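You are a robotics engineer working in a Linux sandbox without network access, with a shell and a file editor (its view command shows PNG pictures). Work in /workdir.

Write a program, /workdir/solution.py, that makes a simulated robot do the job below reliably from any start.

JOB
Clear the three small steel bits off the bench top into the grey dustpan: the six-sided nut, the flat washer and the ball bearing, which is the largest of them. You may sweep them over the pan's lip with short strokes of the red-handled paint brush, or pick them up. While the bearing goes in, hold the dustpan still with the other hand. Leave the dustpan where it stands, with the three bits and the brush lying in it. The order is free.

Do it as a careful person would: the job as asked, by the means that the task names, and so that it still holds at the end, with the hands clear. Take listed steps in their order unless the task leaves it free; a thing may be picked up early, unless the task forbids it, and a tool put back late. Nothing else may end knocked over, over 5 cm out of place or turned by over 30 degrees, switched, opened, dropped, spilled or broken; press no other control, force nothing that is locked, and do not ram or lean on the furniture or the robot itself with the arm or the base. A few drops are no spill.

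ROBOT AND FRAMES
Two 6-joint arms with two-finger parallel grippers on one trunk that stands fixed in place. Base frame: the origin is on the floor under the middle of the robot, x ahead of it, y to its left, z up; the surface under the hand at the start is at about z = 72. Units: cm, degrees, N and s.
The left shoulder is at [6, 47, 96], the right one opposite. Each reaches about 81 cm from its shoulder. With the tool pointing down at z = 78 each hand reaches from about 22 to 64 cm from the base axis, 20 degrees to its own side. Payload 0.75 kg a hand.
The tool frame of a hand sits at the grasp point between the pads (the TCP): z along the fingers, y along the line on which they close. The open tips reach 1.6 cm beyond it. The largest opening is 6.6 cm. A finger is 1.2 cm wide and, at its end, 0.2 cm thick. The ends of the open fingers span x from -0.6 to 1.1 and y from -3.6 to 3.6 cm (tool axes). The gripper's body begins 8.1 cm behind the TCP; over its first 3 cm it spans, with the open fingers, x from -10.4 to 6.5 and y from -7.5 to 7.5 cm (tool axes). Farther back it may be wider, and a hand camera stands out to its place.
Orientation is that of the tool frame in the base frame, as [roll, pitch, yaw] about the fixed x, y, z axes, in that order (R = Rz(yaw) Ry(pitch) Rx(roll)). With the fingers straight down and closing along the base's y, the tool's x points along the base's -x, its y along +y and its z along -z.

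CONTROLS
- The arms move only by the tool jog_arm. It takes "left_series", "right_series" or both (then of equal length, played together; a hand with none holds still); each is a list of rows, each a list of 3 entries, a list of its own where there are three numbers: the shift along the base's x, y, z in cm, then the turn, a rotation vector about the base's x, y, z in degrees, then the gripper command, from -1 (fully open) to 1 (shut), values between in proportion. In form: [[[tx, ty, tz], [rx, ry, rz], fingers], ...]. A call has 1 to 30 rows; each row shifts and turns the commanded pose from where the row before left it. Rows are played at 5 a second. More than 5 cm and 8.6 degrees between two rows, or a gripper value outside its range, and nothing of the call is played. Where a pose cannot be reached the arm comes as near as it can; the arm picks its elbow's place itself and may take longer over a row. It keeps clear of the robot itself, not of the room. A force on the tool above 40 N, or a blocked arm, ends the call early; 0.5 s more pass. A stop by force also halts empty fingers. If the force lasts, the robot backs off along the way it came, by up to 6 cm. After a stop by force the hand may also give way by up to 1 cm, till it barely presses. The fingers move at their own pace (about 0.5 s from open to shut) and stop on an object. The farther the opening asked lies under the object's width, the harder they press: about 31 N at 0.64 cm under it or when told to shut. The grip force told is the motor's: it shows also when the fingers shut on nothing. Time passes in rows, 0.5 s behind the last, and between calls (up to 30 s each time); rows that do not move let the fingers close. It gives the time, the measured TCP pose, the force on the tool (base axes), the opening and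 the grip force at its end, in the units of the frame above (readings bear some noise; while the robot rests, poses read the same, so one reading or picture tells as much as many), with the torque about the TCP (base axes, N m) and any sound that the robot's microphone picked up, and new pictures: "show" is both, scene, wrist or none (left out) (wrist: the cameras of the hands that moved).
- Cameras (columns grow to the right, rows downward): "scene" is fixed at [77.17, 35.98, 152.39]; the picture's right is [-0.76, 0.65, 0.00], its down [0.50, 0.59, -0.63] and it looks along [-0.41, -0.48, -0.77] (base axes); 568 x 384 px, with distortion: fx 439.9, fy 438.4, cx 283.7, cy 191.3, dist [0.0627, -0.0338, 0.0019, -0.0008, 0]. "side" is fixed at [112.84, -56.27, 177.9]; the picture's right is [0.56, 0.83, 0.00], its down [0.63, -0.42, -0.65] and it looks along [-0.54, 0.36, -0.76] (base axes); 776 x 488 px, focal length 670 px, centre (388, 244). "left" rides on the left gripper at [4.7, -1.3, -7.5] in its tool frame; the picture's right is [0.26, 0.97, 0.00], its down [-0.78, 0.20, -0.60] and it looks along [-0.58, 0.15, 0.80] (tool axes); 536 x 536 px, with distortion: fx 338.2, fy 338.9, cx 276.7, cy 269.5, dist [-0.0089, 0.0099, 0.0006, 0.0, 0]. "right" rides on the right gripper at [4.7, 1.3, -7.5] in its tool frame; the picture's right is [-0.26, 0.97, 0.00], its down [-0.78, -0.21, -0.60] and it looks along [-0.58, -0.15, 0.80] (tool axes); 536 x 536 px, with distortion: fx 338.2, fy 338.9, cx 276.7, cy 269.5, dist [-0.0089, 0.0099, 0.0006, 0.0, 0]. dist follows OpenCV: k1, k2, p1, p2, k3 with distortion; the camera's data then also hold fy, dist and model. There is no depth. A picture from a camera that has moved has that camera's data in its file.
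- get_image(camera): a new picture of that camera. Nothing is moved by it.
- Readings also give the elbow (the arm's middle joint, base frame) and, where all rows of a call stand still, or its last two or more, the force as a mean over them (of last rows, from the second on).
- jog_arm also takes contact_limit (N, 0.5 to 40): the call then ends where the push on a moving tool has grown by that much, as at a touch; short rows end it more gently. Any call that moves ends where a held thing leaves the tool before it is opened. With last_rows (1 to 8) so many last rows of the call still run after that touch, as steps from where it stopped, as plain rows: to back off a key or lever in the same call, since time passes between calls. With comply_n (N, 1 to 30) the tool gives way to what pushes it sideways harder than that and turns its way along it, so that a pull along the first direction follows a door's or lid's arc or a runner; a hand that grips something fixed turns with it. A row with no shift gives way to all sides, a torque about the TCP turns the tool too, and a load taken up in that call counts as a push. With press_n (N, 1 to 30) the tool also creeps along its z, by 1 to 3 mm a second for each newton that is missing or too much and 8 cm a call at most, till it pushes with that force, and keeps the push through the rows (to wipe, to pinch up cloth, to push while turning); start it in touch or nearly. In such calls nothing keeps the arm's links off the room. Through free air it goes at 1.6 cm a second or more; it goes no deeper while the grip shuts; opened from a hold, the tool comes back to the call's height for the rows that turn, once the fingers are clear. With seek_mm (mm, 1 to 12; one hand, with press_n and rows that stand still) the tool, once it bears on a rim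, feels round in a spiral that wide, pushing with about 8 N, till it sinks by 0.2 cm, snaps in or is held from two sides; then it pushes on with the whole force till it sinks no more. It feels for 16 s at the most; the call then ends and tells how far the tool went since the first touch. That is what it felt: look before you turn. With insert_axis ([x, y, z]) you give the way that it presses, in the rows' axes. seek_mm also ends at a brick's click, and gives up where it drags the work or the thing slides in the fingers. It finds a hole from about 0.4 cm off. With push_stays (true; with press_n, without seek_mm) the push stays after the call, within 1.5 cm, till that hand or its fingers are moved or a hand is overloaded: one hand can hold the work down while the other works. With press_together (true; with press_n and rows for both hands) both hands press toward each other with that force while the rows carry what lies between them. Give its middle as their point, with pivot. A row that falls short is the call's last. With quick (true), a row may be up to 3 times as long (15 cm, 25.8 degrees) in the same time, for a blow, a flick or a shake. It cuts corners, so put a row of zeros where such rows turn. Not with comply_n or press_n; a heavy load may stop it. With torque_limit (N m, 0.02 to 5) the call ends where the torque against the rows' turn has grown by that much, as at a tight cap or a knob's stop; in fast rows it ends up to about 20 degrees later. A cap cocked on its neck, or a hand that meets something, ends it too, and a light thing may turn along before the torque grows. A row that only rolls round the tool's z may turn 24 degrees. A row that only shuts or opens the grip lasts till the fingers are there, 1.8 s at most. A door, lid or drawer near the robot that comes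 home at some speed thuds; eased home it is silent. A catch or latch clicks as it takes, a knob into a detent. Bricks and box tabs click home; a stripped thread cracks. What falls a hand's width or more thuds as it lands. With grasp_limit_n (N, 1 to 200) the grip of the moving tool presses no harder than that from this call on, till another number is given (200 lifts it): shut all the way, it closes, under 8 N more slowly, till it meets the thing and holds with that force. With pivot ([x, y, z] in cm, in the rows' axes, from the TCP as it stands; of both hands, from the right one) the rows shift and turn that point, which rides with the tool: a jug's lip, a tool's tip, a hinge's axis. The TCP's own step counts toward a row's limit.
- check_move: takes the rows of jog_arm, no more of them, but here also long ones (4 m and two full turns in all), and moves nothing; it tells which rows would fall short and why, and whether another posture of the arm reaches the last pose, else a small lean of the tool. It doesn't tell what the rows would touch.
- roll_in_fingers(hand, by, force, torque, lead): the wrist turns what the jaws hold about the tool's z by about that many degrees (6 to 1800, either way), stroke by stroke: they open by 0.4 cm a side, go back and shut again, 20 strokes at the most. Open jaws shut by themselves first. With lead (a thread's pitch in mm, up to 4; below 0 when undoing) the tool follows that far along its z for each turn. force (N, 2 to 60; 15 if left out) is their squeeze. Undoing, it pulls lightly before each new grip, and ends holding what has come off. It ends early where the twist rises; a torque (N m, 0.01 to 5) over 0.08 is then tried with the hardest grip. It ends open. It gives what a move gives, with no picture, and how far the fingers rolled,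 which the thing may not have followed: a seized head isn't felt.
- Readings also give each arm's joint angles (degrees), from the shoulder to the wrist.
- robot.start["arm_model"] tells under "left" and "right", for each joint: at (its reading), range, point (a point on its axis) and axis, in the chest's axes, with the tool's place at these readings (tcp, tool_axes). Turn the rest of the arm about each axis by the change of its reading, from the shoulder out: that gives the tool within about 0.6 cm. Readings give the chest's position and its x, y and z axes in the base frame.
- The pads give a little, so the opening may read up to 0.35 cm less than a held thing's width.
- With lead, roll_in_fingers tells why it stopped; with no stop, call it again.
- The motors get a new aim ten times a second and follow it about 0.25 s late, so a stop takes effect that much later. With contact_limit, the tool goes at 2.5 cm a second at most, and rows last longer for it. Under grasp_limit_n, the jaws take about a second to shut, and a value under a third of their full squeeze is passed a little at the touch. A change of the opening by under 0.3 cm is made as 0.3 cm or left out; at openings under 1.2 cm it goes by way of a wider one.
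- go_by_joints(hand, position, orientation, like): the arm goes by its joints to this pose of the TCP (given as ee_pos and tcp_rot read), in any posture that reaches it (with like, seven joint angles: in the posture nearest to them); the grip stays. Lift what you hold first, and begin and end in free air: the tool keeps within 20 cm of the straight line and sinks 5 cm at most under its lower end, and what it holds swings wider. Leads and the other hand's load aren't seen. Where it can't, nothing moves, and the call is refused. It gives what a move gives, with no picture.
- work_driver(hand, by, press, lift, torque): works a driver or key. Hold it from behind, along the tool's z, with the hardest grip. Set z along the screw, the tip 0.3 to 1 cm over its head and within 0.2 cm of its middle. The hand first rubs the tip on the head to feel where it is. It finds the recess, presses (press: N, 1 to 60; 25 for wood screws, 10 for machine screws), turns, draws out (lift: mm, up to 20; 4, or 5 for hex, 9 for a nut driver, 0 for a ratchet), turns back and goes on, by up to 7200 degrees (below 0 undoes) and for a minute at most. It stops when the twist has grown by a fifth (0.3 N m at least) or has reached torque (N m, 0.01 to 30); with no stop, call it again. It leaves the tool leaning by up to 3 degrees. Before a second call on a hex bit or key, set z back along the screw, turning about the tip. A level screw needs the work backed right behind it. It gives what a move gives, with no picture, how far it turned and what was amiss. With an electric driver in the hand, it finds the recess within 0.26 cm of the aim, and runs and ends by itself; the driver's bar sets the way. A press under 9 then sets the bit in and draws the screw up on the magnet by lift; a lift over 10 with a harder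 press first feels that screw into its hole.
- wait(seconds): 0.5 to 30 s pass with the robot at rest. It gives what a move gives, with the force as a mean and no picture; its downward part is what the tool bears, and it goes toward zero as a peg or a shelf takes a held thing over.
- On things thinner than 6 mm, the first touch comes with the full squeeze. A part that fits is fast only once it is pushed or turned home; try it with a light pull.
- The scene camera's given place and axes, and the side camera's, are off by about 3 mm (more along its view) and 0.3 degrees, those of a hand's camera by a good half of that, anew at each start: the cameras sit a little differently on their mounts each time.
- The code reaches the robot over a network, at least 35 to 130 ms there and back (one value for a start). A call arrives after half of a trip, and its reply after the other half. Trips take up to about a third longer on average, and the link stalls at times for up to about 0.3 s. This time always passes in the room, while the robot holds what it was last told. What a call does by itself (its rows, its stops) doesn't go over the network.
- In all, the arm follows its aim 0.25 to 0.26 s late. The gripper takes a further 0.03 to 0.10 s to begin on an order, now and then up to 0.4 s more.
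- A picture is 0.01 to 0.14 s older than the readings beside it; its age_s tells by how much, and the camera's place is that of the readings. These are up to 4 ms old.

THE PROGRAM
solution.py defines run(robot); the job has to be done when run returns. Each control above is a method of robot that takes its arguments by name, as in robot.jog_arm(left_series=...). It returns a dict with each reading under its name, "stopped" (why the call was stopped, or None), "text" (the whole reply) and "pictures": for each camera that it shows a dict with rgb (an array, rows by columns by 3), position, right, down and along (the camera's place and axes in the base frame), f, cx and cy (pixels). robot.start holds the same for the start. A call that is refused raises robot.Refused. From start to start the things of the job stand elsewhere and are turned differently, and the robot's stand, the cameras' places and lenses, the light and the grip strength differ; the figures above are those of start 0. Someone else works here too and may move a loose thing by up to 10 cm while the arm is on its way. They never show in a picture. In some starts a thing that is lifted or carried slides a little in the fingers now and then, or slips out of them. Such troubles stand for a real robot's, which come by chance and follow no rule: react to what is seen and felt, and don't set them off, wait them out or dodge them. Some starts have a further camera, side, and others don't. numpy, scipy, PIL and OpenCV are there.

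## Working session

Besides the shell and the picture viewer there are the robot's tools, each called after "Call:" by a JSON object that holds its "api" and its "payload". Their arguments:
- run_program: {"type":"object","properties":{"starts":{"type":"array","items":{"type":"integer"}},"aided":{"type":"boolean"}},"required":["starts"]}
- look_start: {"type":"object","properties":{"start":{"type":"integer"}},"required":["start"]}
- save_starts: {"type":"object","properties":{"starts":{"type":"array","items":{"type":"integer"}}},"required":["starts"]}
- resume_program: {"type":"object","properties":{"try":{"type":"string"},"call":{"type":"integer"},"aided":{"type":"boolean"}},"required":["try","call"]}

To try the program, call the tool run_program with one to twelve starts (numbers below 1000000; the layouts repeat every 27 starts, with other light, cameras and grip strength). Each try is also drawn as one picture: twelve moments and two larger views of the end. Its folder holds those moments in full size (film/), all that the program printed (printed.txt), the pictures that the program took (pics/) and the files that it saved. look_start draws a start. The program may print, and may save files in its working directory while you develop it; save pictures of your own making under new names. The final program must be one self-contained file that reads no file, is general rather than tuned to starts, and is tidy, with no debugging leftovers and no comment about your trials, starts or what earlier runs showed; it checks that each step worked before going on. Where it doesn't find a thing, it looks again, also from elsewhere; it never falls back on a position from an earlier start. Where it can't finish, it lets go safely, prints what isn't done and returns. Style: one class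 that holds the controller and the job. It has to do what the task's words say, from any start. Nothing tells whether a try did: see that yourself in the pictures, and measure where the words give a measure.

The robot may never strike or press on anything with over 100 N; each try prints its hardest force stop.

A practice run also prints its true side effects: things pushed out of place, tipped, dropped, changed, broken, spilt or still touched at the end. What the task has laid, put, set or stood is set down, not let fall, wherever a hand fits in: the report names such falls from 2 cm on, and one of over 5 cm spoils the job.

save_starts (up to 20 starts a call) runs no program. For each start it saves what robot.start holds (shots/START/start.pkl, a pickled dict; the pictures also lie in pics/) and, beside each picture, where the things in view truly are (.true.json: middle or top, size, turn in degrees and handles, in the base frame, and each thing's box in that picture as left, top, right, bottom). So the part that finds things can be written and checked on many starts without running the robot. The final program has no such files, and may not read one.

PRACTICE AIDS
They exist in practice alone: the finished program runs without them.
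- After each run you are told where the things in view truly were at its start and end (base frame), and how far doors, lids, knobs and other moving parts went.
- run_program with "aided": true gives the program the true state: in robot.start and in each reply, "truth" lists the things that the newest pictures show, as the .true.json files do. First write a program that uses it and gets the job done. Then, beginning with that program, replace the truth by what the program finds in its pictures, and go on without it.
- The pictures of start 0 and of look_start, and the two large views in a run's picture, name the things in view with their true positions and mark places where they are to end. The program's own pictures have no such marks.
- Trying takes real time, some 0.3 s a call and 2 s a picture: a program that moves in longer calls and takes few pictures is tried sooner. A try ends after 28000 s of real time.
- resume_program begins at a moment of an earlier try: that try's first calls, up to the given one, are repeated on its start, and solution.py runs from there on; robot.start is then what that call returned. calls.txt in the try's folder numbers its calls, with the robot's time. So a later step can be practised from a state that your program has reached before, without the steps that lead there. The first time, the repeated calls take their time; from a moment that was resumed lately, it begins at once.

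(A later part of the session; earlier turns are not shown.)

```bash
cd /workdir && cat src/c_arm.py
```

```text
# ---------------------------------------------------------------- the arms

UPPER_ARM, FOREARM, WRIST_TO_TCP = 30.6, 30.0, 20.0

# For waist, shoulder, elbow and the three wrist joints: their range, and half of what they stick by.
JOINT_LOW = np.radians([-170, -80, 6, -170, 5, -171])
JOINT_HIGH = np.radians([170, 81, 160, 170, 125, 171])
JOINT_PLAY = np.radians([0.1, 0.7, 0.3, 0.1, 0.12, 0.12])
JOINT_FINE = np.radians([0.08, 0.08, 0.12, 0.25, 0.25, 0.5])

# About how hard the tool presses, in N, for each cm that its aim lies beyond what it touches.
STIFFNESS = 20.0

# The straighter the elbow, the larger the force that the joints' friction reads as, till it stops the arm.
EASY_BEND, LEAST_BEND = np.radians([45, 26])


def joints_for(shoulder, pos, rot, least_bend=0.0):
    """The joint angles for poses; toward a pose out of reach the arm is stretched to the least bend."""
    x, y, z = np.moveaxis(pos - WRIST_TO_TCP * rot[..., 2] - shoulder, -1, 0)
    cosine = (x * x + y * y + z * z - UPPER_ARM ** 2 - FOREARM ** 2) / (2 * UPPER_ARM * FOREARM)
    waist, bend = np.arctan2(y, x), np.arccos(np.clip(cosine, -1, np.cos(least_bend)))
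    lean = np.arctan2(np.hypot(x, y), z) - np.arctan2(FOREARM * np.sin(bend), UPPER_ARM + FOREARM * np.cos(bend))
    m = inverse(turn(2, waist) @ turn(1, lean + bend)) @ rot
    wrist = (np.arctan2(m[..., 1, 2], m[..., 0, 2]), np.arccos(np.clip(m[..., 2, 2], -1, 1)),
             np.arctan2(m[..., 2, 1], -m[..., 2, 0]))
    return np.stack([waist, lean, bend, *wrist], -1)


def chain(shoulder, joints):
    """The elbow, the wrist, the TCP and the tool's rotation at the joint angles."""
    q = np.moveaxis(joints, -1, 0)
    upper = turn(2, q[0]) @ turn(1, q[1])
    fore = upper @ turn(1, q[2])
    rot = fore @ turn(2, q[3]) @ turn(1, q[4]) @ turn(2, q[5])
    elbow = shoulder + UPPER_ARM * upper[..., 2]
    wrist = elbow + FOREARM * fore[..., 2]
    return elbow, wrist, wrist + WRIST_TO_TCP * rot[..., 2], rot


def posture_cost(joints):
    """How awkward postures are; infinite for those that leave no room to correct the pose."""
    _, lean, bend, swivel, pitch, roll = np.moveaxis(np.degrees(joints), -1, 0)
    cost = (np.maximum(lean - 62, 0) / 6) ** 2 + (np.maximum(lean - 78, 0) / 0.6) ** 2
    cost += (np.maximum(45 - bend, 0) / 12) ** 2 + (np.maximum(32 - bend, 0) / 2) ** 2 + (roll / 130) ** 2
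    fits = (lean < 80.3) & (bend > np.degrees(LEAST_BEND) + 0.5) & (bend < 150) & (pitch > 18) & (pitch < 118)
    return np.where(fits & (np.abs(swivel) < 75) & (np.abs(roll) < 160), cost, np.inf)


def raised(pos, rot, height):
    """The place from which the tool comes down to a pose along its own axis."""
    return pos + height * rot[:, 2] / rot[2, 2]


# ---------------------------------------------------------------- shapes and grasps

# Balls (x, y, z, radius) in tool axes that fill the gripper's body: rail, camera, housing and wrist.
BODY = np.array([(x, y, -9.6, 2.0) for x in (-1.4, 1.4) for y in (-6, -2, 2, 6)]
                + [(4.5, y, -8.8, 2.3) for y in (-1.3, 1.3)] + [(-8.6, y, -12.4, 2.3) for y in (-2, 2)]
                + [(-4.5, 0, -13, 3.0), (0, 0, -14.5, 4.0), (0, 0, -WRIST_TO_TCP, 4.5)])
FINGER = np.array([(TIP[0] + x, 0.22 * back, TIP[2] - back, 0.15 + 0.22 * back)
                   for back in (0.3, 1.2, 2.4, 4.0, 6.2) for x in (-0.35, 0.35)])
OPENS = np.outer(np.repeat([0.5, -0.5, 0], [len(FINGER), len(FINGER), len(BODY)]), [0, 1, 0, 0])
FINGER_FACE = np.array([TIP + (across * (0.47 + 0.2 * back), 0, -back)
                        for back in np.arange(0, 2.5, 0.04) for across in np.linspace(-1, 1, 9)])
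ROBOT_FRONT = grid([17.6], np.arange(-60, 60), np.arange(78, 84.5))
TILTS = np.radians(np.arange(-40, 41, 5))


def gripper_balls(opening):
    """The balls that fill the fingers and the body, for any array of openings."""
    return np.vstack([FINGER, FINGER * [1, -1, 1, 1], BODY]) + np.multiply.outer(opening, OPENS)


def hull(name):
    """Points on and in a thing, in its own axes."""
    if name == "pan":
        rim = [(PAN_BACK, 0, WALL_TOP[0])] + [(x, PAN_SIDE, top) for x, top in zip(WALL_X, WALL_TOP)]
        tops = [*zip(rim, rim[1:]), [(PAN_TEETH, y, WALL_TOP[0]) for y in (0, PAN_SIDE - 2)]]
        lines = [np.multiply(top, (1, 1, share)) for top in tops for share in np.arange(1.03, 0, -0.16)]
        lines += [[(x, y, top - under) for x, top in zip(HANDLE_X, HANDLE_TOP)]
                  for y in (0.4, HANDLE_HALF) for under in (0, 1.7)]
        return outline(mirrored(lines), 0.6)[0]
    if name == "brush":
        x = np.linspace(BRUSH_X[0], BRUSH_X[-1], 28)
        return np.vstack([np.c_[x, side * np.interp(x, BRUSH_X, BRUSH_HALF), np.full(len(x), z)]
                          for side, z in ((-1, 0.2), (-1, BRUSH_THICK), (0, 0.2), (1, BRUSH_THICK), (1, 0.2))])
    outer, _, height = BITS[name]
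    return np.array([(share * outer * np.cos(a), share * outer * np.sin(a), z)
                     for a in np.arange(10) * np.pi / 5 for share, z in ((1, 0.1), (1, height), (0.4, 0.1))])


def grasps_for(name):
    """Tool poses in a thing's axes, with the thing's width there and a cost.

    The table tells where the fingertips go (x, y, z, yaw), the width, and how much worse than the best place it is.
    With no width, the fingertips don't grip but press down.
    """
    if name == "pan":
        handle = [(x, 0, np.interp(x, HANDLE_X, HANDLE_TOP) - 2.7, 0, 2 * HANDLE_HALF, 0) for x in (-14.5, -12, -9.5)]
        sides = [(x, y, np.interp(x, (1, 8), (2.9, PAN_FLOOR)), 0, 0.2, max(6, 2 * x - 12))
                 for x in (-1.5, 1, 3.5, 5.5, 8.5, 11, 13, 15) for y in (-PAN_SIDE, PAN_SIDE)]
        back = [((PAN_BACK + PAN_TEETH) / 2, y, WALL_TOP[0] - 2, np.pi / 2, PAN_TEETH - PAN_BACK, 10)
                for y in (-8.5, -6.5, 6.5, 8.5)]
        floor = [(PAN_FLOOR_END, y, PAN_FLOOR, yaw, 0, 25) for y in (-8, 8) for yaw in np.arange(4) * np.pi / 4]
        table, yaws, depth = handle + sides + back + floor, (0, np.pi), 2.2
    elif name == "brush":
        table = [(-3.5, 0, 0, 0, 2.3, 0), (3.4, 0, 0, 0, 5.0, 3), (-8.2, 0, 0, 0, 3.1, 8)]
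        yaws, depth = (0, np.pi), BRUSH_THICK
    else:
        table, yaws, depth = [(0, 0, 0, 0, 2 * BITS[name][0], 0)], (0,), 0.8 * BITS[name][2]
    index, yaw, tilt = grid(range(len(table)), yaws, TILTS).T
    table = np.array(table, float)[index.astype(int)]
    rot = turn(2, yaw + table[:, 3]) @ turn(1, tilt) @ DOWN
    face = FINGER_FACE @ inverse(rot)
    lowest = face[..., 2].min(1)
    grips = face[..., 2:] < lowest[:, None, None] + depth
    middle = (face * grips).sum(1) / grips.sum(1)
    # Leaning is awkward, and more so toward the camera, which then sees the bench at a flat angle.
    cost = table[:, 5] + (np.degrees(tilt) / 13) ** 2 + 9 * np.maximum(-rot[:, 2, 0], 0)
    return SimpleNamespace(pos=table[:, :3] - np.c_[middle[:, :2], lowest], rot=rot, width=table[:, 4], cost=cost)


def tipped(points, grasp, angles):
    """Points of a held thing in tool axes, for each angle by which it may have tipped between the fingers."""
    return ((points - grasp.pos) @ grasp.rot - PINCH) @ inverse(turn(1, angles)) + PINCH


def one_of(grasps, index):
    return SimpleNamespace(**{key: values[index] for key, values in vars(grasps).items()})


def gaps(pos, rot, balls, obstacles):
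    """For each pose of the tool, how far the balls that ride with it stay from the obstacles and the bench."""
    centres, radii = pos[:, None] + balls[..., :3] @ inverse(rot), balls[..., 3]
    free = obstacles.query(centres, distance_upper_bound=7.5)[0] - radii
    headroom = np.where(radii >= BODY[:, 3].min(), centres[..., 2] - radii - BENCH - 1.2, np.inf)
    return np.minimum(free, headroom).min(1, initial=3.0)


def crowding(gap):
    return np.where(gap > 0.3, (np.maximum(2.0 - gap, 0) / 0.5) ** 2, np.inf)


def pan_margin(points, front):
    """How far points, in the dustpan's axes, lie inside its walls and behind a line across it."""
    x, y = points[..., 0], points[..., 1]
    return np.minimum(np.minimum(x - PAN_BACK, front - x), PAN_SIDE - np.abs(y)).min(-1)
```

```bash
cd /workdir && cat src/d_job.py
```

```text
# ---------------------------------------------------------------- the job

HOVER = 11.5
PICK_SPARE, PUT_SPARE, HOLD_SPARE = 2.2, 1.2, 3.8

# The middle and the radius of the part of the bench at which both hands can work.
BOTH_REACH = ((40, 0), 36)

# Where the left hand looks from (x, y, yaw in degrees); the right hand mirrors it.
INWARD = [(32, 30, -85)]
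ALL_ROUND = [(36, 36, 40), (44, 30, 0), (42, 14, -10), (34, 10, -60), (36, 14, -130), (36, 34, -150)]

# The match that a thing needs where it is expected, and the match that it needs anywhere else.
LIKELY = {"pan": 0.3, "brush": 0.6, **dict.fromkeys(BITS, 0.45)}
CLEAR = {"pan": 0.38, "brush": 0.72, **dict.fromkeys(BITS, 0.53)}


class Job:
    """Picks the things up one by one and sets them down in the dustpan.

    Everything is measured in the frame of the scene camera. A hand's camera finds its own place in
    that frame from the blotches of the bench top, which tells how far the arm's readings are off.
    A step that doesn't work raises RuntimeError; the hands then let go, and the thing is tried anew.
    """

    def __init__(self, robot):
        self.robot = robot
        self.hands = [self.make_hand(name) for name in ("left", "right")]
        self.hands[0].other, self.hands[1].other = self.hands[::-1]
        self.fixed = {name: np.zeros(6) for name in robot.start["pictures"] if name not in ("left", "right")}
        self.textures = []
        self.flat = np.zeros(MAP.shape[:2], bool)
        self.pan = self.brush_goal = None
        self.places = dict.fromkeys(THINGS)
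        self.misses = {name: [] for name in THINGS}
        self.failed = []

    def make_hand(self, name):
        start = self.robot.start
        hand = SimpleNamespace(
            name=name, shoulder=np.add(start["chest position"], start["arm_model"][name]["point"][1]),
            shift=np.zeros(3), twist=np.zeros(3), sag=np.zeros(6), opening=OPEN, holds=None,
            parked=False, target=None, grasp=None, source=None)
        self.read(hand, start)
        hand.aim = hand.joints
        hand.mount = mount_offset(make_view(start["pictures"][name]), hand.pos, hand.rot)[0]
        return hand

    # ------------------------------------------------------------ moving

    def read(self, hand, reply):
        hand.pos = np.array(reply[hand.name + "_ee_pos"], float)
        hand.rot = Rotation.from_euler("xyz", reply[hand.name + "_tcp_rot"], degrees=True).as_matrix()
        hand.joints = joints_for(hand.shoulder, hand.pos, hand.rot)
        hand.width, hand.push = reply[hand.name + "_width"], reply[hand.name + "_wrist_force"][2]

    def waist(self, hand, pos):
        way = pos - hand.shoulder
        return turn(2, np.arctan2(way[..., 1], way[..., 0]))

    def skew(self, hand, pos):
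        """The turn from the tool as it is read to the true one; it goes round with the waist."""
        return self.waist(hand, pos) @ matrix(hand.twist) @ inverse(self.waist(hand, pos))

    def pose_at(self, hand, joints):
        """The true pose of the tool at the joint angles."""
        pos, rot = chain(hand.shoulder, joints)[2:]
        return pos + hand.shift, self.skew(hand, pos) @ rot

    def pose(self, hand):
        return self.pose_at(hand, hand.joints)

    def joints_to(self, hand, pos, rot, least_bend=LEAST_BEND):
        """The joint angles that are read when the tool is truly at the pose."""
        pos = pos - hand.shift
        return joints_for(hand.shoulder, pos, inverse(self.skew(hand, pos)) @ rot, least_bend)

    def joints_over(self, hand, pos, rot, top):
        """The joint angles for a place over a pose, drawn in so that a nearly straight arm gets no straighter."""
        return self.joints_to(hand, top, rot, min(self.joints_to(hand, pos, rot)[2], EASY_BEND))

    def jog(self, hand, aims):
        """Plays the aims, given as joint angles, and checks that the arm got through with what it holds."""
        aims = np.clip(aims, JOINT_LOW, JOINT_HIGH)
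        pos, rot = chain(hand.shoulder, np.array([hand.aim, *aims]))[2:]
        rows = []
        for shift, spin in zip(np.diff(pos, axis=0), np.degrees(rotvec(rot[1:] @ inverse(rot[:-1])))):
            count = int(max(length(shift) / 4.9, length(spin) / 8.4)) + 1
            rows += [[list(shift / count), list(spin / count), 1 - 2 * hand.opening / OPEN]] * count
        for first in range(0, len(rows), 30):
            reply = self.robot.jog_arm(**{hand.name + "_series": rows[first:first + 30]})
            for each in self.hands:
                self.read(each, reply)
            hand.aim = aims[-1]
            if reply["stopped"] or "out of reach" in reply["text"]:
                hand.aim = hand.joints
                raise RuntimeError(f"the {hand.name} hand's move ended early ({reply['stopped'] or 'out of reach'})")
        if hand.holds in THINGS and not self.feels(hand):
            raise RuntimeError(f"the {hand.holds} slipped out of the fingers")

    def feels(self, hand):
        """Whether the fingers stand as far apart as they should on what they hold."""
        least = 0.1 if hand.holds == "pan" else hand.grasp.width - 0.75
        return least < hand.width < hand.grasp.width + 0.45

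    def follow(self, hand, path):
        """Moves along joint angles. Each joint is aimed beyond its goal by what it sags and sticks."""
        start, at, lag = hand.joints, hand.joints, hand.joints - hand.aim
        way, aims = np.zeros(6), []
        for joints in path:
            moves = np.abs(joints - at) > np.where(way, 0, JOINT_FINE)
            way = np.where(moves, np.sign(joints - at), way)
            at = np.where(moves, joints, at)
            aims.append(at - np.where(way, hand.sag - way * JOINT_PLAY, lag))
        hand.parked = False
        self.jog(hand, aims + aims[-1:])
        lag = hand.joints - hand.aim
        moved = (np.abs(hand.joints - start) > np.radians(0.05)) & (way != 0)
        hand.sag = np.where(moved, lag + way * JOINT_PLAY, np.clip(hand.sag, lag - JOINT_PLAY, lag + JOINT_PLAY))

    def line(self, hand, start, end, step):
        """Joint angles along the straight way between two poses."""
        spin = rotvec(end[1] @ start[1].T)
        count = int(max(length(end[0] - start[0]) / step, length(spin) / 0.1)) + 1
        shares = np.arange(1, count + 1)[:, None] / count
        return self.joints_to(hand, start[0] + shares * (end[0] - start[0]), matrix(shares * spin) @ start[1])

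    def arc(self, hand, start, end, step):
        """Joint angles that change evenly between two postures."""
        pos, rot = chain(hand.shoulder, np.linspace(start, end, 9))[2:]
        way, spin = length(np.diff(pos, axis=0)).max(), length(rotvec(rot[1:] @ inverse(rot[:-1]))).max()
        return np.linspace(start, end, int(8 * max(way / step, spin / 0.035 / step)) + 2)[1:]

    def glide(self, hand, pos, rot, within=0.2):
        """Goes straight to a pose and corrects till it is there."""
        for _ in range(4):
            self.follow(hand, self.line(hand, self.pose(hand), (pos, rot), 1.6))
            now = self.pose(hand)
            miss = max(length(now[0] - pos), 8 * length(rotvec(now[1] @ rot.T)))
            if miss < within:
                break
        if miss > within + 1:
            raise RuntimeError(f"the {hand.name} hand doesn't get to its place")

    def travel(self, hand, pos, rot, height=HOVER):
        """Brings the empty hand to a height over a pose."""
        self.rise(hand)
        self.follow(hand, self.arc(hand, hand.joints, self.joints_over(hand, pos, rot, raised(pos, rot, height)), 3.6))

    def carry(self, hand, pos, rot):
        """Takes what the hand holds straight up and over a pose, just high enough however it may tip in the fingers."""
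        load = tipped(hull(hand.holds), hand.grasp, np.linspace(-1.4, 1.4, 7)).reshape(-1, 3)
        balls = np.vstack([gripper_balls(hand.width), np.c_[load, np.zeros(len(load))]])
        now, obstacles = self.pose(hand), self.obstacles(hand, hand.holds)
        for height in np.arange(length(load - PINCH).max() + 1.5, 24):
            start = self.joints_over(hand, *now, now[0] + max(pos[2] + height - now[0][2], 0) * UP)
            end = self.joints_over(hand, pos, rot, pos + height * UP)
            if gaps(*self.pose_at(hand, np.linspace(start, end, 40)), balls, obstacles).min() > 1.4:
                break
        self.follow(hand, self.line(hand, now, self.pose_at(hand, start), 1.6))
        self.follow(hand, self.arc(hand, start, end, 2.2))

    def touch(self, hand, pos, rot, press=0.1):
        """Steps down to a pose till the hand rests on something, and gives its height above the pose.

        The hand then eases off, to an aim that lies 'press' below that of the first touch.
        """
        self.glide(hand, pos + 1.6 * UP, rot)
        self.follow(hand, self.line(hand, self.pose(hand), (pos + 0.9 * UP, rot), 0.4))
        down = self.joints_to(hand, pos - 0.5 * UP, rot) - self.joints_to(hand, pos + 0.5 * UP, rot)
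        heights, pushes = [], []
        for _ in range(24):
            heights.append(self.pose(hand)[0][2] - pos[2])
            pushes.append(hand.push)
            sunk, grown = np.subtract(heights, heights[-1]), pushes[-1] - np.maximum(pushes, 2)
            # Till the joints have broken loose, their friction feels like a touch.
            loose = sunk[0] > 0.25
            sharp = loose and sunk[-2] < 0.1 and grown[-2] > 3.5
            steps = 1 if sharp else 2 if loose else 5
            if sharp or len(sunk) > steps and sunk[-3] < 0.16 and grown[-3] > 2.5:
                beyond = max(0.2 * steps, grown[-1 - steps] / STIFFNESS)
                self.jog(hand, [hand.aim - (beyond - press) * down])
                return heights[-1]
            self.jog(hand, [hand.aim + 0.2 * down])
        raise RuntimeError(f"the {hand.name} hand feels nothing under it")

    def fingers(self, hand, opening):
        hand.opening = min(opening, OPEN)
        self.jog(hand, [hand.aim])

    def rise(self, hand, height=HOVER):
        pos, rot = self.pose(hand)
        missing = BENCH + height - (pos + rot @ TIP)[2]
        if missing > 0.5:
            self.glide(hand, raised(pos, rot, missing), rot, within=1.0)

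    def park(self, hand):
        if not hand.parked:
            self.travel(hand, np.array([33, 0.8 * hand.shoulder[1], BENCH]), DOWN, 25)
            hand.parked = True

    # ------------------------------------------------------------ seeing

    def arm_balls(self, hand):
        (pos, rot), balls = self.pose(hand), gripper_balls(hand.width)
        elbow, wrist = chain(hand.shoulder, hand.joints)[:2]
        links = np.vstack([np.linspace(hand.shoulder, elbow, 8), np.linspace(elbow, wrist, 8)])
        return np.vstack([np.c_[pos + balls[:, :3] @ rot.T, balls[:, 3]], np.c_[links, np.full(len(links), 4.0)]])

    def known(self):
        """The bench's texture as the mean of all views so far, and the cells where it is known."""
        level = 1 if self.pan is None else ~self.by_pan(MAP)
        texture, good = (sum(entry[i] for entry in self.textures) * level for i in (0, 1))
        return texture / np.maximum(good, 1), np.minimum(good, 1)

    def learn_bench(self, view):
        """Adds a view to the bench's texture. Where views from two places agree, the top is bare and flat."""
        texture, good = bench_texture(view)
        for other, other_good, place in self.textures:
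            if length(place - view.pos) > 20:
                self.flat |= (blur(texture * other, 6) > 0.25) & (good * other_good > 0)
        self.textures.append((texture, good, view.pos))

    def picture(self, camera):
        return self.robot.get_image(camera=camera)["pictures"][camera]

    def look_fixed(self, camera, picture=None):
        view = make_view(picture or self.picture(camera))
        for hand in self.hands:
            hide_balls(view, self.arm_balls(hand))
        about = MAP.mean((0, 1))
        if camera != "scene" and not self.fixed[camera].any():
            error = register(view, about, self.known(), self.fixed[camera])
            self.fixed[camera] = self.fixed[camera] if error is None else error
        return shifted(view, about, self.fixed[camera])

    def look(self, hand, picture=None):
        """A view of the hand's camera. From a high and empty hand it also tells how far the readings are off."""
        view = make_view(picture or self.picture(hand.name))
        view.pos += hand.rot @ hand.mount
        hide_fingers(view, hand.pos, hand.rot, hand.width)
        hide_balls(view, self.arm_balls(hand.other))
        error = np.r_[hand.shift, self.waist(hand, hand.pos) @ hand.twist]
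        found = register(view, hand.pos, self.known(), error) if hand.pos[2] > BENCH + 9 and not hand.holds else None
        if found is not None:
            error = found
            hand.shift, hand.twist = error[:3].copy(), error[3:] @ self.waist(hand, hand.pos)
        return shifted(view, hand.pos, error)

    def survey(self, pictures=None):
        """Views of all cameras, the scene camera's first."""
        views = []
        for camera in sorted(self.fixed):
            views.append(self.look_fixed(camera, pictures and pictures[camera]))
            self.learn_bench(views[-1])
        for hand in self.hands:
            views.append(self.look(hand, pictures and pictures[hand.name]))
            self.learn_bench(views[-1])
        return views

    def tour(self, stops):
        """Views of the bench from close by, each hand over its own half."""
        views = []
        for hand in self.hands:
            self.park(hand.other)
            side = np.sign(hand.shoulder[1])
            for x, y, yaw in stops:
                self.travel(hand, np.array([x, side * y, BENCH]), turn(2, side * np.radians(yaw)) @ DOWN, 22)
                views.append(self.look(hand))
                self.learn_bench(views[-1])
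            self.park(hand)
        return views

    def look_round(self, views=()):
        """Takes the hands out of the way and looks for everything, from more places if something is missing."""
        for hand in self.hands:
            self.park(hand)
        views = [*views, *self.survey()]
        if not self.search(views, guess=False):
            self.search(views + self.tour(ALL_ROUND), guess=True)

    def search(self, views, guess):
        """Takes the places at which things show clearly, or guesses the unknown ones. Tells if all are known."""
        self.follow_pan(views, LIKELY["pan"])
        if self.pan is None:
            return False
        places = self.ground(np.arange(16, 78, 0.1), np.arange(-50, 62, 0.1))
        found = {**find_bits([without_holes(view, self.pan) for view in views], places), "brush": find_brush(views)}
        for name, fits in found.items():
            known, likely = self.places[name], [pose for pose, match in fits if match > LIKELY[name]]
            if known is not None and any(length((pose - known)[:2]) < 3 for pose in likely):
                continue
< truncated lines 295-406 >
... grid(np.arange(-1.5, 11, 1.2), np.arange(-9.6, 10, 1.2), np.radians(np.arange(0, 360, 20)))
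        poses = to_base(self.pan, local * [1, 1, 0]) * [1, 1, 0] + np.outer(local[:, 2] + self.pan[2], UP)
        points = self.in_pan_axes(poses, hull(name))
        over = points[..., 0].max(1) - (PAN_FLOOR_END + 0.5 if name == "brush" else PAN_FLOOR_END - 2)
        cost = np.where((pan_margin(points, PAN_LIP - 2) > 0.7) & (over < 1.6), 2 * np.maximum(over, 0) ** 2, np.inf)
        bits = [self.places[bit][:2] for bit in BITS if self.places[bit] is not None]
        if name == "brush" and bits:
            # The brush leaves free the corner that is nearest for the hand beside the bits.
            shoulder = min((each.shoulder[:2] for each in self.hands), key=lambda at: length(at - np.mean(bits, 0)))
            corners = grid((PAN_BACK, PAN_FLOOR_END), (-PAN_SIDE, PAN_SIDE), (0,))
            corner = corners[length(to_base(self.pan, corners)[:, :2] - shoulder).argmin()]
            cost += np.maximum(13 - length(points - corner).min(1), 0) ** 2 / 2
        if name != "brush" and self.brush_goal is not None and not self.lies_in_pan("brush"):
            gap = cKDTree(to_base(self.brush_goal, hull("brush"))[:, :2]).query(poses[:, :2])[0] - BITS[name][0]
            cost += np.clip(2.5 - gap, 0, 2) ** 2 * 4
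        return self.uncrowded(hand, name, poses, cost)

    def bench_poses(self, hand, name):
        """Poses on the bare bench between the hands, where one hand can leave a thing for the other."""
        poses = grid(np.arange(26, 56, 2), np.arange(-20, 21, 2), np.radians(np.arange(0, 360, 20)))
        points = to_base(poses, hull(name))
        cells = np.round((points[..., :2] - MAP[0, 0, :2]) / CELL).astype(int)
        flat = cv2.morphologyEx(self.flat.astype(np.uint8), cv2.MORPH_CLOSE, np.ones((41, 41)))
        bare = cv2.erode(flat, np.ones((25, 25)))[cells[..., 0], cells[..., 1]].all(1)
        return self.uncrowded(hand, name, poses, np.where(bare & ~self.by_pan(points).any(1), 0, np.inf))

    def uncrowded(self, hand, name, poses, cost):
        poses, cost = poses[cost < 25], cost[cost < 25]
        gap = self.obstacles(hand, name).query(to_base(poses, hull(name)), distance_upper_bound=3)[0].min(1)
        cost = cost + np.where(gap > 0.7, crowding(gap + 0.2), np.inf)
        return poses[cost < 25], cost[cost < 25]

    def rate_holds(self, hand, *stops):
        """The grasps on the dustpan and their costs, for each way of the other hand, given by arrays of its stops."""
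        grasps = grasps_for("pan")
        cost = self.rate(hand, "pan", self.pan[None], grasps, HOLD_SPARE) + grasps.cost
        pos, rot = self.tool_poses("pan", self.pan[None], grasps)
        for places in stops:
            apart = length(places[..., None, :2] - (pos + rot @ [-2, 0, -10])[..., :2])
            cost = cost + (np.maximum(24 - apart, 0) / 2.5) ** 2
        return grasps, cost

    def plan(self, name):
        """The hand and grasp for a thing, and the poses to put it down in: in the pan, or else on the way there."""
        grasps, poses = grasps_for(name), self.pick_poses(name)
        hands = [hand for hand in self.hands if not hand.holds]
        picks = [self.rate(hand, name, poses, grasps, PICK_SPARE) + grasps.cost for hand in hands]
        plans, puts = [], []

        def offer(hand, pick, goals, put, extra):
            total = pick.min(0) + put.min(0, initial=np.inf)
            best = total.argmin()
            if np.isfinite(total[best]):
                plans.append(SimpleNamespace(
                    cost=total[best] + extra, direct=not extra, hand=hand, grasp=one_of(grasps, best),
                    yaw=poses[pick[:, best].argmin(), 2], goals=goals, goal=goals[0][put[:, best].argmin()]))

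        for hand, pick in zip(hands, picks):
            goals, cost = self.pan_poses(hand, name)
            if name == "bearing" and not hand.other.holds:
                cost = cost + self.rate_holds(hand.other, self.places[name], goals)[1].min(1)
            puts.append(self.rate(hand, name, goals, grasps, PUT_SPARE) + cost[:, None])
            offer(hand, pick, (goals, cost), puts[-1], 0)
        if all(plan.cost > 22 for plan in plans):
            goals, cost = self.bench_poses(hands[0], name)
            stops = [self.rate(hand, name, goals, grasps, PICK_SPARE) for hand in hands]
            onward = [(stop + grasps.cost + put.min(0, initial=np.inf)).min(1) for stop, put in zip(stops, puts)]
            if name == "bearing":
                onward = [way + self.rate_holds(hand.other, goals)[1].min(1) / 2 for hand, way in zip(hands, onward)]
            onward = cost + np.min(onward, 0)
            for hand, pick, stop in zip(hands, picks, stops):
                offer(hand, pick, (goals, onward), stop + onward[:, None], 10)
        if not plans:
            raise RuntimeError(f"no hand can take the {name} to the dustpan")
        return min(plans, key=lambda plan: plan.cost)

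    def price(self, name):
        try:
            return np.inf if self.places[name] is None else self.plan(name).cost
        except RuntimeError:
            return np.inf

    def order(self):
        """Keeps a place in the pan for the brush. It goes in before the bearing if it's more in the way outside."""
        lying = self.places["brush"]
        for _ in range(2):
            if not self.lies_in_pan("brush") and np.isfinite(self.price("brush")):
                self.places["brush"] = self.brush_goal = self.plan("brush").goal
        after = self.price("bearing")
        self.places["brush"] = lying
        return THINGS if self.price("bearing") <= after + 3 else (THINGS[1], THINGS[0], *THINGS[2:])

    def pick_place(self, name, plan):
        place = self.places[name]
        return place if name == "brush" else np.r_[place[:2], plan.yaw]

    def pick_pose(self, name, plan):
        return self.tool_pose(name, self.pick_place(name, plan), plan.grasp)

    def choose_goal(self, name, plan):
        """The best of the plan's poses for the thing as it is held, with little turning of the wrist."""
        hand, (poses, cost) = plan.hand, plan.goals
        roll = self.joints_to(hand, *self.tool_poses(name, poses, plan.grasp))[:, 0, 5]
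        cost = cost + self.rate(hand, name, poses, plan.grasp, PUT_SPARE)[:, 0] + 0.5 * np.abs(roll - hand.joints[5])
        if not np.isfinite(cost).any():
            raise RuntimeError(f"there is no room to put the {name} down")
        return poses[cost.argmin()]

    # ------------------------------------------------------------ the steps

    def sight(self, name):
        """Brings a hand over a thing and sees it there. Gives the plan, or None if the thing lies in the pan."""
        for _ in range(4):
            plan = self.plan(name)
            if name == "bearing" and plan.direct and not plan.hand.other.holds:
                self.hold_pan(plan.hand.other, plan.goal)
                plan = self.plan(name)
            hand, before = plan.hand, self.places[name]
            if not hand.other.holds:
                self.park(hand.other)
            hand.target, hand.opening = self.pick_pose(name, plan), min(plan.grasp.width + PICK_SPARE, OPEN)
            self.travel(hand, *hand.target)
            self.places[name] = self.spot(name, self.look(hand), before, 13)
            if self.places[name] is None:
                self.misses[name].append(before)
                raise RuntimeError(f"the {name} isn't where it was seen")
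            if self.lies_in_pan(name):
                return None
            pos, rot = self.pick_pose(name, plan)
            near = length(pos - hand.target[0]) < 2.5 and length(rotvec(rot @ hand.target[1].T)) < 0.3
            if near and np.isfinite(self.rate(hand, name, self.pick_place(name, plan)[None], plan.grasp, PICK_SPARE)):
                return plan
        raise RuntimeError(f"the {name} doesn't stay in its place")

    def aim_at(self, name, plan):
        """Looks at a thing from close by, and gives the grasp's pose where it lies now."""
        pose = self.spot(name, self.look(plan.hand), self.places[name], 2)
        if pose is None:
            raise RuntimeError(f"the {name} isn't under the hand any more")
        self.places[name] = pose
        return self.pick_pose(name, plan)

    def pick(self, name, plan):
        hand = plan.hand
        pos, rot = hand.target = self.pick_pose(name, plan)
        self.glide(hand, raised(pos, rot, 8), rot, within=1.0)
        self.glide(hand, pos + 2.8 * UP, rot, within=0.3)
        pos, rot = self.aim_at(name, plan)
        for _ in range(4):
            # Only for the flat washer the fingertips have to bear on the bench while they shut.
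            hand.shift[2] -= self.touch(hand, pos, rot, press=0.1 if name == "washer" else -0.2)
            pos, rot = self.aim_at(name, plan)
            along, across, _ = (pos - self.pose(hand)[0]) @ rot
            if abs(along) < (0.8 if name == "brush" else 0.2 + 0.2 * BITS[name][2]) and abs(across) < 0.6:
                break
            self.rise(hand, 3.0)
        else:
            raise RuntimeError(f"the fingers don't get round the {name}")
        hand.source = self.pick_place(name, plan)
        plan.grasp.pos = np.r_[to_thing(hand.source, self.pose(hand)[0])[0], plan.grasp.pos[1:]]
        self.grip(hand, name, plan.grasp)

    def grip(self, hand, name, grasp):
        self.fingers(hand, 0)
        hand.holds, hand.grasp = name, grasp
        if not self.feels(hand):
            hand.holds = None
            raise RuntimeError(f"the fingers missed the {name}")

    def level_brush(self, hand, droop, pos, rot):
        """Lowers the brush, which has tipped in the fingers, to a pose, so that its low end stays where it lands."""
        ends = np.outer((BRUSH_X[0], BRUSH_X[-1]), (1, 0, 0))
        ends = tipped(ends, hand.grasp, np.linspace(droop, 0, 12)) @ rot.T
        low = ends[:, ends[0, :, 2].argmin()]
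        way = (pos + low[-1] - low)[low[:, 2] < low[-1, 2] - 3]
        if len(way):
            self.follow(hand, self.line(hand, self.pose(hand), (way[0] + 2 * UP, rot), 1.6))
            self.follow(hand, self.joints_to(hand, way, rot))

    def set_down(self, hand, goal):
        """Carries what the hand holds to a pose, lets go of it at the touch and looks at it."""
        name, grasp = hand.holds, hand.grasp
        pos, rot = hand.target = self.tool_pose(name, goal, grasp)
        self.carry(hand, pos, rot)
        view = self.look(hand)
        if self.level(goal) > 0:
            before = self.pan
            self.check_pan(view)
            goal = carried(goal, before, self.pan)
            pos, rot = self.tool_pose(name, goal, grasp)
        if name == "brush":
            self.level_brush(hand, brush_droop(view, *self.pose(hand), grasp), pos, rot)
        self.glide(hand, pos + 3 * UP, rot, within=0.4)
        self.touch(hand, pos, rot)
        hand.holds, self.places[name] = None, goal
        self.fingers(hand, grasp.width + PUT_SPARE)
        self.rise(hand)
        view = self.look(hand)
        self.check_pan(view)
        seen = self.spot(name, view, goal, 6)
        if seen is None:
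            raise RuntimeError(f"the {name} doesn't show where it was set down")
        self.places[name] = seen

    def hold_pan(self, hand, goal):
        """Grips the dustpan, or presses on its floor, out of the way of the hand that takes the bearing to the goal."""
        self.park(hand.other)
        grasps, cost = self.rate_holds(hand, self.places["bearing"], goal)
        grasp = one_of(grasps, cost.argmin())
        hand.target, hand.opening = self.tool_pose("pan", self.pan, grasp), grasp.width + HOLD_SPARE
        self.travel(hand, *hand.target)
        view = self.look(hand)
        self.check_pan(view)
        pose, match = fit_pan([view], self.pan)
        pos, rot = self.tool_pose("pan", pose if match > LIKELY["pan"] else self.pan, grasp)
        self.glide(hand, raised(pos, rot, 3.5), rot, within=0.4)
        if (pos + rot @ TIP)[2] > BENCH + 1:
            self.glide(hand, pos, rot)
        else:
            self.touch(hand, pos, rot, press=0.1 if grasp.width else 0.4)
        if grasp.width:
            self.grip(hand, "pan", grasp)
        hand.holds = "pan"

    def let_go(self, hand):
        """Puts back what the hand holds, opens it and lifts it clear. Looks where a thing that slipped has got to."""
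        for _ in range(3):
            if hand.holds in THINGS and self.feels(hand):
                self.attempt(self.set_down, hand, hand.source)
        name, hand.holds = hand.holds, None
        pos, rot = self.pose(hand)
        if name in THINGS:
            self.places[name] = None
        if hand.opening == 0:
            self.fingers(hand, hand.width + 2.4)
        self.rise(hand)
        if name in THINGS:
            self.places[name] = self.spot(name, self.look(hand), (pos + rot @ TIP) * [1, 1, 0], 13)

    def put_away(self, name):
        if self.places[name] is None:
            self.look_round()
        if self.places[name] is None:
            raise RuntimeError(f"the {name} isn't in sight")
        plan = None if self.lies_in_pan(name) else self.sight(name)
        if plan is not None:
            self.pick(name, plan)
            self.set_down(plan.hand, self.choose_goal(name, plan))

    def attempt(self, step, *arguments):
        """Runs a step and tells whether it worked."""
        try:
            step(*arguments)
        except (RuntimeError, self.robot.Refused) as setback:
            print(f"Setback: {setback}.")
            return False
        return True

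    def clear(self, name):
        """Tries till the thing lies in the dustpan, in another way after each setback."""
        for _ in range(6):
            if self.lies_in_pan(name):
                return
            worked = self.attempt(self.put_away, name)
            if not worked:
                self.failed += [(hand, hand.target) for hand in self.hands if hand.target and not hand.parked]
            for hand in sorted(self.hands, key=lambda hand: hand.holds == "pan"):
                self.attempt(self.let_go, hand)
            if not worked and self.lies_in_pan(name):
                self.attempt(self.look_round)

    def run(self):
        views = self.survey(self.robot.start["pictures"])
        self.attempt(self.tour, INWARD)
        self.attempt(self.look_round, views)
        if self.pan is None:
            print("Nothing is done: the dustpan isn't in sight.")
            return
        for _ in range(2):
            for name in self.order():
                self.clear(name)
            self.attempt(self.look_round)
            missing = [name for name in THINGS if not self.lies_in_pan(name)]
            if not missing:
                print("The bits and the brush lie in the dustpan.")
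                return
        print("Not in the dustpan: " + ", ".join(missing) + ".")


def run(robot):
    Job(robot).run()
```

```bash
cd /workdir && sed -n 285,412p src/d_job.py; cat ends.py; cat t_bm.py
```

```text
        """Takes the places at which things show clearly, or guesses the unknown ones. Tells if all are known."""
        self.follow_pan(views, LIKELY["pan"])
        if self.pan is None:
            return False
        places = self.ground(np.arange(16, 78, 0.1), np.arange(-50, 62, 0.1))
        found = {**find_bits([without_holes(view, self.pan) for view in views], places), "brush": find_brush(views)}
        for name, fits in found.items():
            known, likely = self.places[name], [pose for pose, match in fits if match > LIKELY[name]]
            if known is not None and any(length((pose - known)[:2]) < 3 for pose in likely):
                continue
            for pose, match in fits:
                reached = min(length(pose[:2] - hand.shoulder[:2]) for hand in self.hands) < 76
                fresh = all(length(pose[:2] - miss[:2]) > 1.5 for miss in self.misses[name][-3:])
                if reached and (match > CLEAR[name] or guess and fresh and known is None):
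                    self.places[name] = pose
                    break
        return all(place is not None for place in self.places.values())

    def follow_pan(self, views, least):
        """Takes the dustpan's pose from the views if it matches that well. What lies in it has gone along."""
        pose, match = (None, 0) if self.pan is None else fit_pan(views, self.pan)
        if match < CLEAR["pan"]:
            found = find_pan(views, *(BOTH_REACH if self.pan is None else (self.pan, 20)))
            pose, match = found if found[1] > match + 0.12 else (pose, match)
        if match > least:
            for name in filter(self.lies_in_pan, THINGS):
                self.places[name] = carried(self.places[name], self.pan, pose)
            if self.brush_goal is not None:
                self.brush_goal = carried(self.brush_goal, self.pan, pose)
            self.pan = pose

    def check_pan(self, view):
        """Makes sure, with a hand's view and the fixed cameras, that the dustpan stands about where it stood."""
        before = to_base(self.pan, PAN_EDGES[0])
        self.follow_pan([view, *map(self.look_fixed, self.fixed)], CLEAR["pan"])
        if length(to_base(self.pan, PAN_EDGES[0]) - before).max() > 2:
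            raise RuntimeError("the dustpan has been moved")

    def spot(self, name, view, near, radius):
        """The thing's pose in a close view, within a radius of where it should be; None if it isn't there."""
        if name == "brush":
            starts = [near] + [pose for pose, _ in (find_brush([view]) if radius > 5 else [])]
            fits = sorted((fit_brush([view], pose, self.level(pose)) for pose in starts), key=lambda fit: -fit[1])
        else:
            steps = np.arange(-radius - 3, radius + 3, 0.06)
            found = find_bits([without_holes(view, self.pan)], self.ground(near[0] + steps, near[1] + steps))
            fits = found[name]
            if self.level(near) > 0:
                # On the dustpan's floor their shadows make the bits look alike.
                fits = fits + [fit for kind in BITS for fit in found[kind] if length(fit[0][:2] - near[:2]) < 1.5]
        for pose, match in fits:
            off = length(pose[:2] - near[:2])
            # Steel stands out less against the dustpan's grey floor than against the bench.
            if off < radius and match > (LIKELY if off < 2 else CLEAR)[name] - 0.17 * (self.level(pose) > 0):
                return pose
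        return None

    # ------------------------------------------------------------ planning

    def in_pan_axes(self, poses, points=((0, 0, 0),)):
        return to_thing(self.pan, to_base(poses, points))

    def level(self, places):
        """The height above the bench of what things at the places lie on."""
        x, y, _ = np.moveaxis(to_thing(self.pan, places), -1, 0)
        return np.interp(x, (PAN_FLOOR_END, PAN_LIP), (PAN_FLOOR, 0)) * (x > PAN_BACK) * (np.abs(y) < PAN_SIDE)

    def by_pan(self, places):
        """Which places the dustpan covers, with a rim round it."""
        x, y, _ = np.moveaxis(to_thing(self.pan, places), -1, 0)
        return (x > HANDLE_X[0] - 3) & (x < PAN_LIP + 2) & (np.abs(y) < np.where(x > PAN_BACK - 1, PAN_SIDE + 1, 5))

    def ground(self, xs, ys):
        """A grid of places on the bench or on the dustpan's floor."""
        places = grid(xs, ys, [BENCH]).reshape(len(xs), len(ys), 3)
        return places + self.level(places)[..., None] * UP

    def lies_in_pan(self, name):
        place, front = self.places[name], PAN_LIP - 1 if name == "brush" else PAN_FLOOR_END
        return place is not None and pan_margin(self.in_pan_axes(place, hull(name)), front) > -0.6

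    def obstacles(self, hand, but):
        """All that a hand has to keep clear of, but for the thing that it is after."""
        points = [ROBOT_FRONT] if self.pan is None else [ROBOT_FRONT, to_base(self.pan, hull("pan"))]
        points += [to_base(pose, hull(name)) for name, pose in self.places.items() if name != but and pose is not None]
        if hand.other.holds:
            ways = np.delete(grid(*[(-1, 0, 1)] * 3), 13, 0)
            points += [ball[:3] + (ball[3] + 2) * ways / length(ways)[:, None] for ball in self.arm_balls(hand.other)]
        return cKDTree(np.vstack(points))

    def tool_poses(self, name, poses, grasps):
        """The tool's poses in the base frame for a thing at poses (n, 3) and grasps (g): (n, g) of them."""
        level = np.zeros(len(poses)) if name == "pan" else self.level(poses)
        pos = to_base(poses, grasps.pos.reshape(-1, 3)) + np.outer(level, UP)[:, None]
        return pos, turn(2, poses[:, 2:]) @ grasps.rot

    def tool_pose(self, name, pose, grasp):
        return tuple(part[0, 0] for part in self.tool_poses(name, pose[None], grasp))

    def rate(self, hand, name, poses, grasps, spare):
        """What it costs to have a thing at each of the poses in each of the grasps, opened by spare."""
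        pos, rot = self.tool_poses(name, poses, grasps)
        cost = posture_cost(self.joints_to(hand, pos, rot))
        for owner, (tried_pos, tried_rot) in self.failed:
            if owner is hand:
                cost += 5 * np.exp(-(length(pos - tried_pos) / 4) ** 2 - ((rot - tried_rot) ** 2).sum((-1, -2)) / 0.4)
        fits = cost < 30
        openings = np.broadcast_to(np.minimum(grasps.width + spare, OPEN), cost.shape)[fits]
        cost[fits] += crowding(gaps(pos[fits], rot[fits], gripper_balls(openings), self.obstacles(hand, name)))
        return np.where(fits, cost, np.inf)

    def pick_poses(self, name):
        """The poses in which a thing can be taken where it lies: a bit from any side."""
        pose = self.places[name]
        return pose[None] if name == "brush" else grid(pose[:1], pose[1:2], np.radians(np.arange(0, 360, 10)))

    def pan_poses(self, hand, name):
        """Poses for a thing on the dustpan's floor, and their costs."""
        if name == "brush":
            local = grid(np.arange(-1, 8.5), np.arange(-3, 3.5), np.radians(np.arange(0, 360, 7.5)))
        else:
            local = grid(np.arange(-1.5, 11, 1.2), np.arange(-9.6, 10, 1.2), np.radians(np.arange(0, 360, 20)))
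        poses = to_base(self.pan, local * [1, 1, 0]) * [1, 1, 0] + np.outer(local[:, 2] + self.pan[2], UP)
        points = self.in_pan_axes(poses, hull(name))
        over = points[..., 0].max(1) - (PAN_FLOOR_END + 0.5 if name == "brush" else PAN_FLOOR_END - 2)
        cost = np.where((pan_margin(points, PAN_LIP - 2) > 0.7) & (over < 1.6), 2 * np.maximum(over, 0) ** 2, np.inf)
        bits = [self.places[bit][:2] for bit in BITS if self.places[bit] is not None]
        if name == "brush" and bits:
"""start: pan0(x y yaw) pan1(x y yaw) nut washer bearing (x y z) brush (x y z yaw)"""
import sys,numpy as np
for l in sys.stdin:
    if not l.strip(): continue
    v=np.array(l.replace(',',' ').split(),float);s=int(v[0]);p0,p1=v[1:4],v[4:7];a=np.radians(p1[2]);R=np.array([[np.cos(a),-np.sin(a)],[np.sin(a),np.cos(a)]])
    o=f"{s:7d} L{s%27:<2d} pan moved {np.hypot(*(p1-p0)[:2]):.1f} cm {abs((p1[2]-p0[2]+180)%360-180):.0f} deg"
    for n,q,r in zip(('nut','wa','be'),v[7:16].reshape(3,3),(.87,1.2,1.75)):
        x,y=(q[:2]-p1[:2])@R;o+=f" | {n} {x:5.1f} {y:5.1f} z{q[2]:.1f}"+('' if -4.3<x<12.5 and abs(y)<12.1 else ' OUT')
    b=v[16:];c=np.radians(b[3]);e=[(b[:2]+t*np.array([np.cos(c),np.sin(c)])-p1[:2])@R for t in(-11.1,11)]
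    print(o,'| brush ends',*(np.round(x,0) for x in e),f'z{b[2]}','' if all(-4.3<x<17 and abs(y)<12.2 for x,y in e) else 'OUT')
import glob,re,numpy as np
R=[]
for f in sorted(glob.glob('runs/0*/log.txt')):
    L=open(f).read().split('\n');ctx='';fits=[];plan=''
    for l in L:
        m=re.match(r' *> (sight|pick|set_down|search|put_away)',l)
        if m: ctx=m[1]
        if 'plan brush' in l: plan=' '.join(l.split()[7:10])
        if 'look #' in l: fits=[];vid=re.search(r'#(\d+)',l)[1]
        m=re.search(r'fit_brush \[(.*?)\] -> \[(.*?)\] (\S+)',l)
        if m: fits.append((np.array(m[2].split(),float),float(m[3])))
        m=re.search(r'spot brush near \[(.*?)\] -> (.*?) truth \(\[(.*?)\], (\S+), ',l)
        if m:
            c=np.array(m[3].split(','),float);a=float(m[4])
            ok=[s for p,s in fits if np.hypot(*(p[:2]-c[:2]))<2.2 and abs((p[2]-a+180)%360-180)<15]
            bad=[s for p,s in fits if not(np.hypot(*(p[:2]-c[:2]))<3 and abs((p[2]-a+180)%360-180)<25)]
            R.append((max(ok,default=0),max(bad,default=0),f[5:-8],'L%d'%(int(f[5:-8].split('start')[1])%27),ctx,plan,vid,'None' if 'None' in m[2] else ''))
print(len(R))
for r in sorted(R)[:26]:print(*r)
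print()
for r in sorted(R,key=lambda r:r[0]-r[1])[:8]:print(*r)
```

```bash
cd /workdir && python3 t_bm.py; cat sub.py
```

```text
514
0 0 024_start509874 L6 sight tilt 40 w5.0 13 None
0 0.55 017_start212 L23 pick tilt -20 w2.3 17 None
0.53 0.47 017_start229 L13 set_down tilt 25 w5.0 16 None
0.62 0 017_start212 L23 pick tilt 20 w2.3 19 
0.65 0 017_start212 L23 pick tilt 20 w2.3 20 
0.67 0 016_start194 L5 pick tilt -20 w5.0 18 
0.67 0.61 017_start212 L23 sight tilt -20 w2.3 16 
0.67 0.7 016_start200 L11 sight tilt 35 w5.0 12 
0.67 0.7 024_start804528 L9 set_down tilt 0 w2.3 15 None
0.7 0.62 009_start60 L6 set_down tilt 40 w4.8 18 
0.71 0 016_start194 L5 pick tilt -20 w5.0 19 
0.71 0.76 008_start60 L6 sight tilt 40 w4.8 9 None
0.71 0.76 024_start509874 L6 sight tilt 40 w5.0 12 
0.72 0 017_start239 L23 pick tilt -20 w2.3 18 
0.72 0 024_start416696 L5 pick tilt 25 w5.0 14 
0.73 0 009_start40 L13 pick tilt -25 w2.1 19 
0.73 0 009_start43 L16 pick tilt 0 w2.1 11 
0.73 0 017_start232 L16 pick tilt 0 w2.3 13 
0.73 0.66 010_start124 L16 set_down tilt 40 w2.3 23 
0.74 0 022_start742933 L1 pick tilt -10 w2.3 18 
0.75 0 011_start118 L10 pick tilt 0 w3.1 39 
0.75 0 016_start197 L8 pick tilt -20 w2.3 51 
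0.75 0.55 012_start40 L13 set_down tilt 25 w5.0 16 
0.75 0.61 024_start509874 L6 set_down tilt 40 w5.0 20 
0.76 0 011_start118 L10 pick tilt -25 w2.3 34 
0.76 0 017_start229 L13 pick tilt 25 w5.0 14 

0 0.55 017_start212 L23 pick tilt -20 w2.3 17 None
0.71 0.76 008_start60 L6 sight tilt 40 w4.8 9 None
0.71 0.76 024_start509874 L6 sight tilt 40 w5.0 12 
0.67 0.7 016_start200 L11 sight tilt 35 w5.0 12 
0.67 0.7 024_start804528 L9 set_down tilt 0 w2.3 15 None
0 0 024_start509874 L6 sight tilt 40 w5.0 13 None
0.88 0.84 011_start130 L22 set_down tilt 0 w2.3 32 
0.89 0.84 015_start157 L22 set_down tilt 0 w2.3 22 
def sub(path, old, new):
    s=open(path).read()
    assert s.count(old)==1, (path, s.count(old), old)
    open(path,'w').write(s.replace(old,new))
def between(path, start, end, new):
    s=open(path).read()
    a=s.index(start);b=s.index(end,a) if end else len(s)
    open(path,'w').write(s[:a]+new+s[b:])
A,B,C,D,Z=('src/'+f for f in ('a_head.py','b_vision.py','c_arm.py','d_job.py','z_dev.py'))
```

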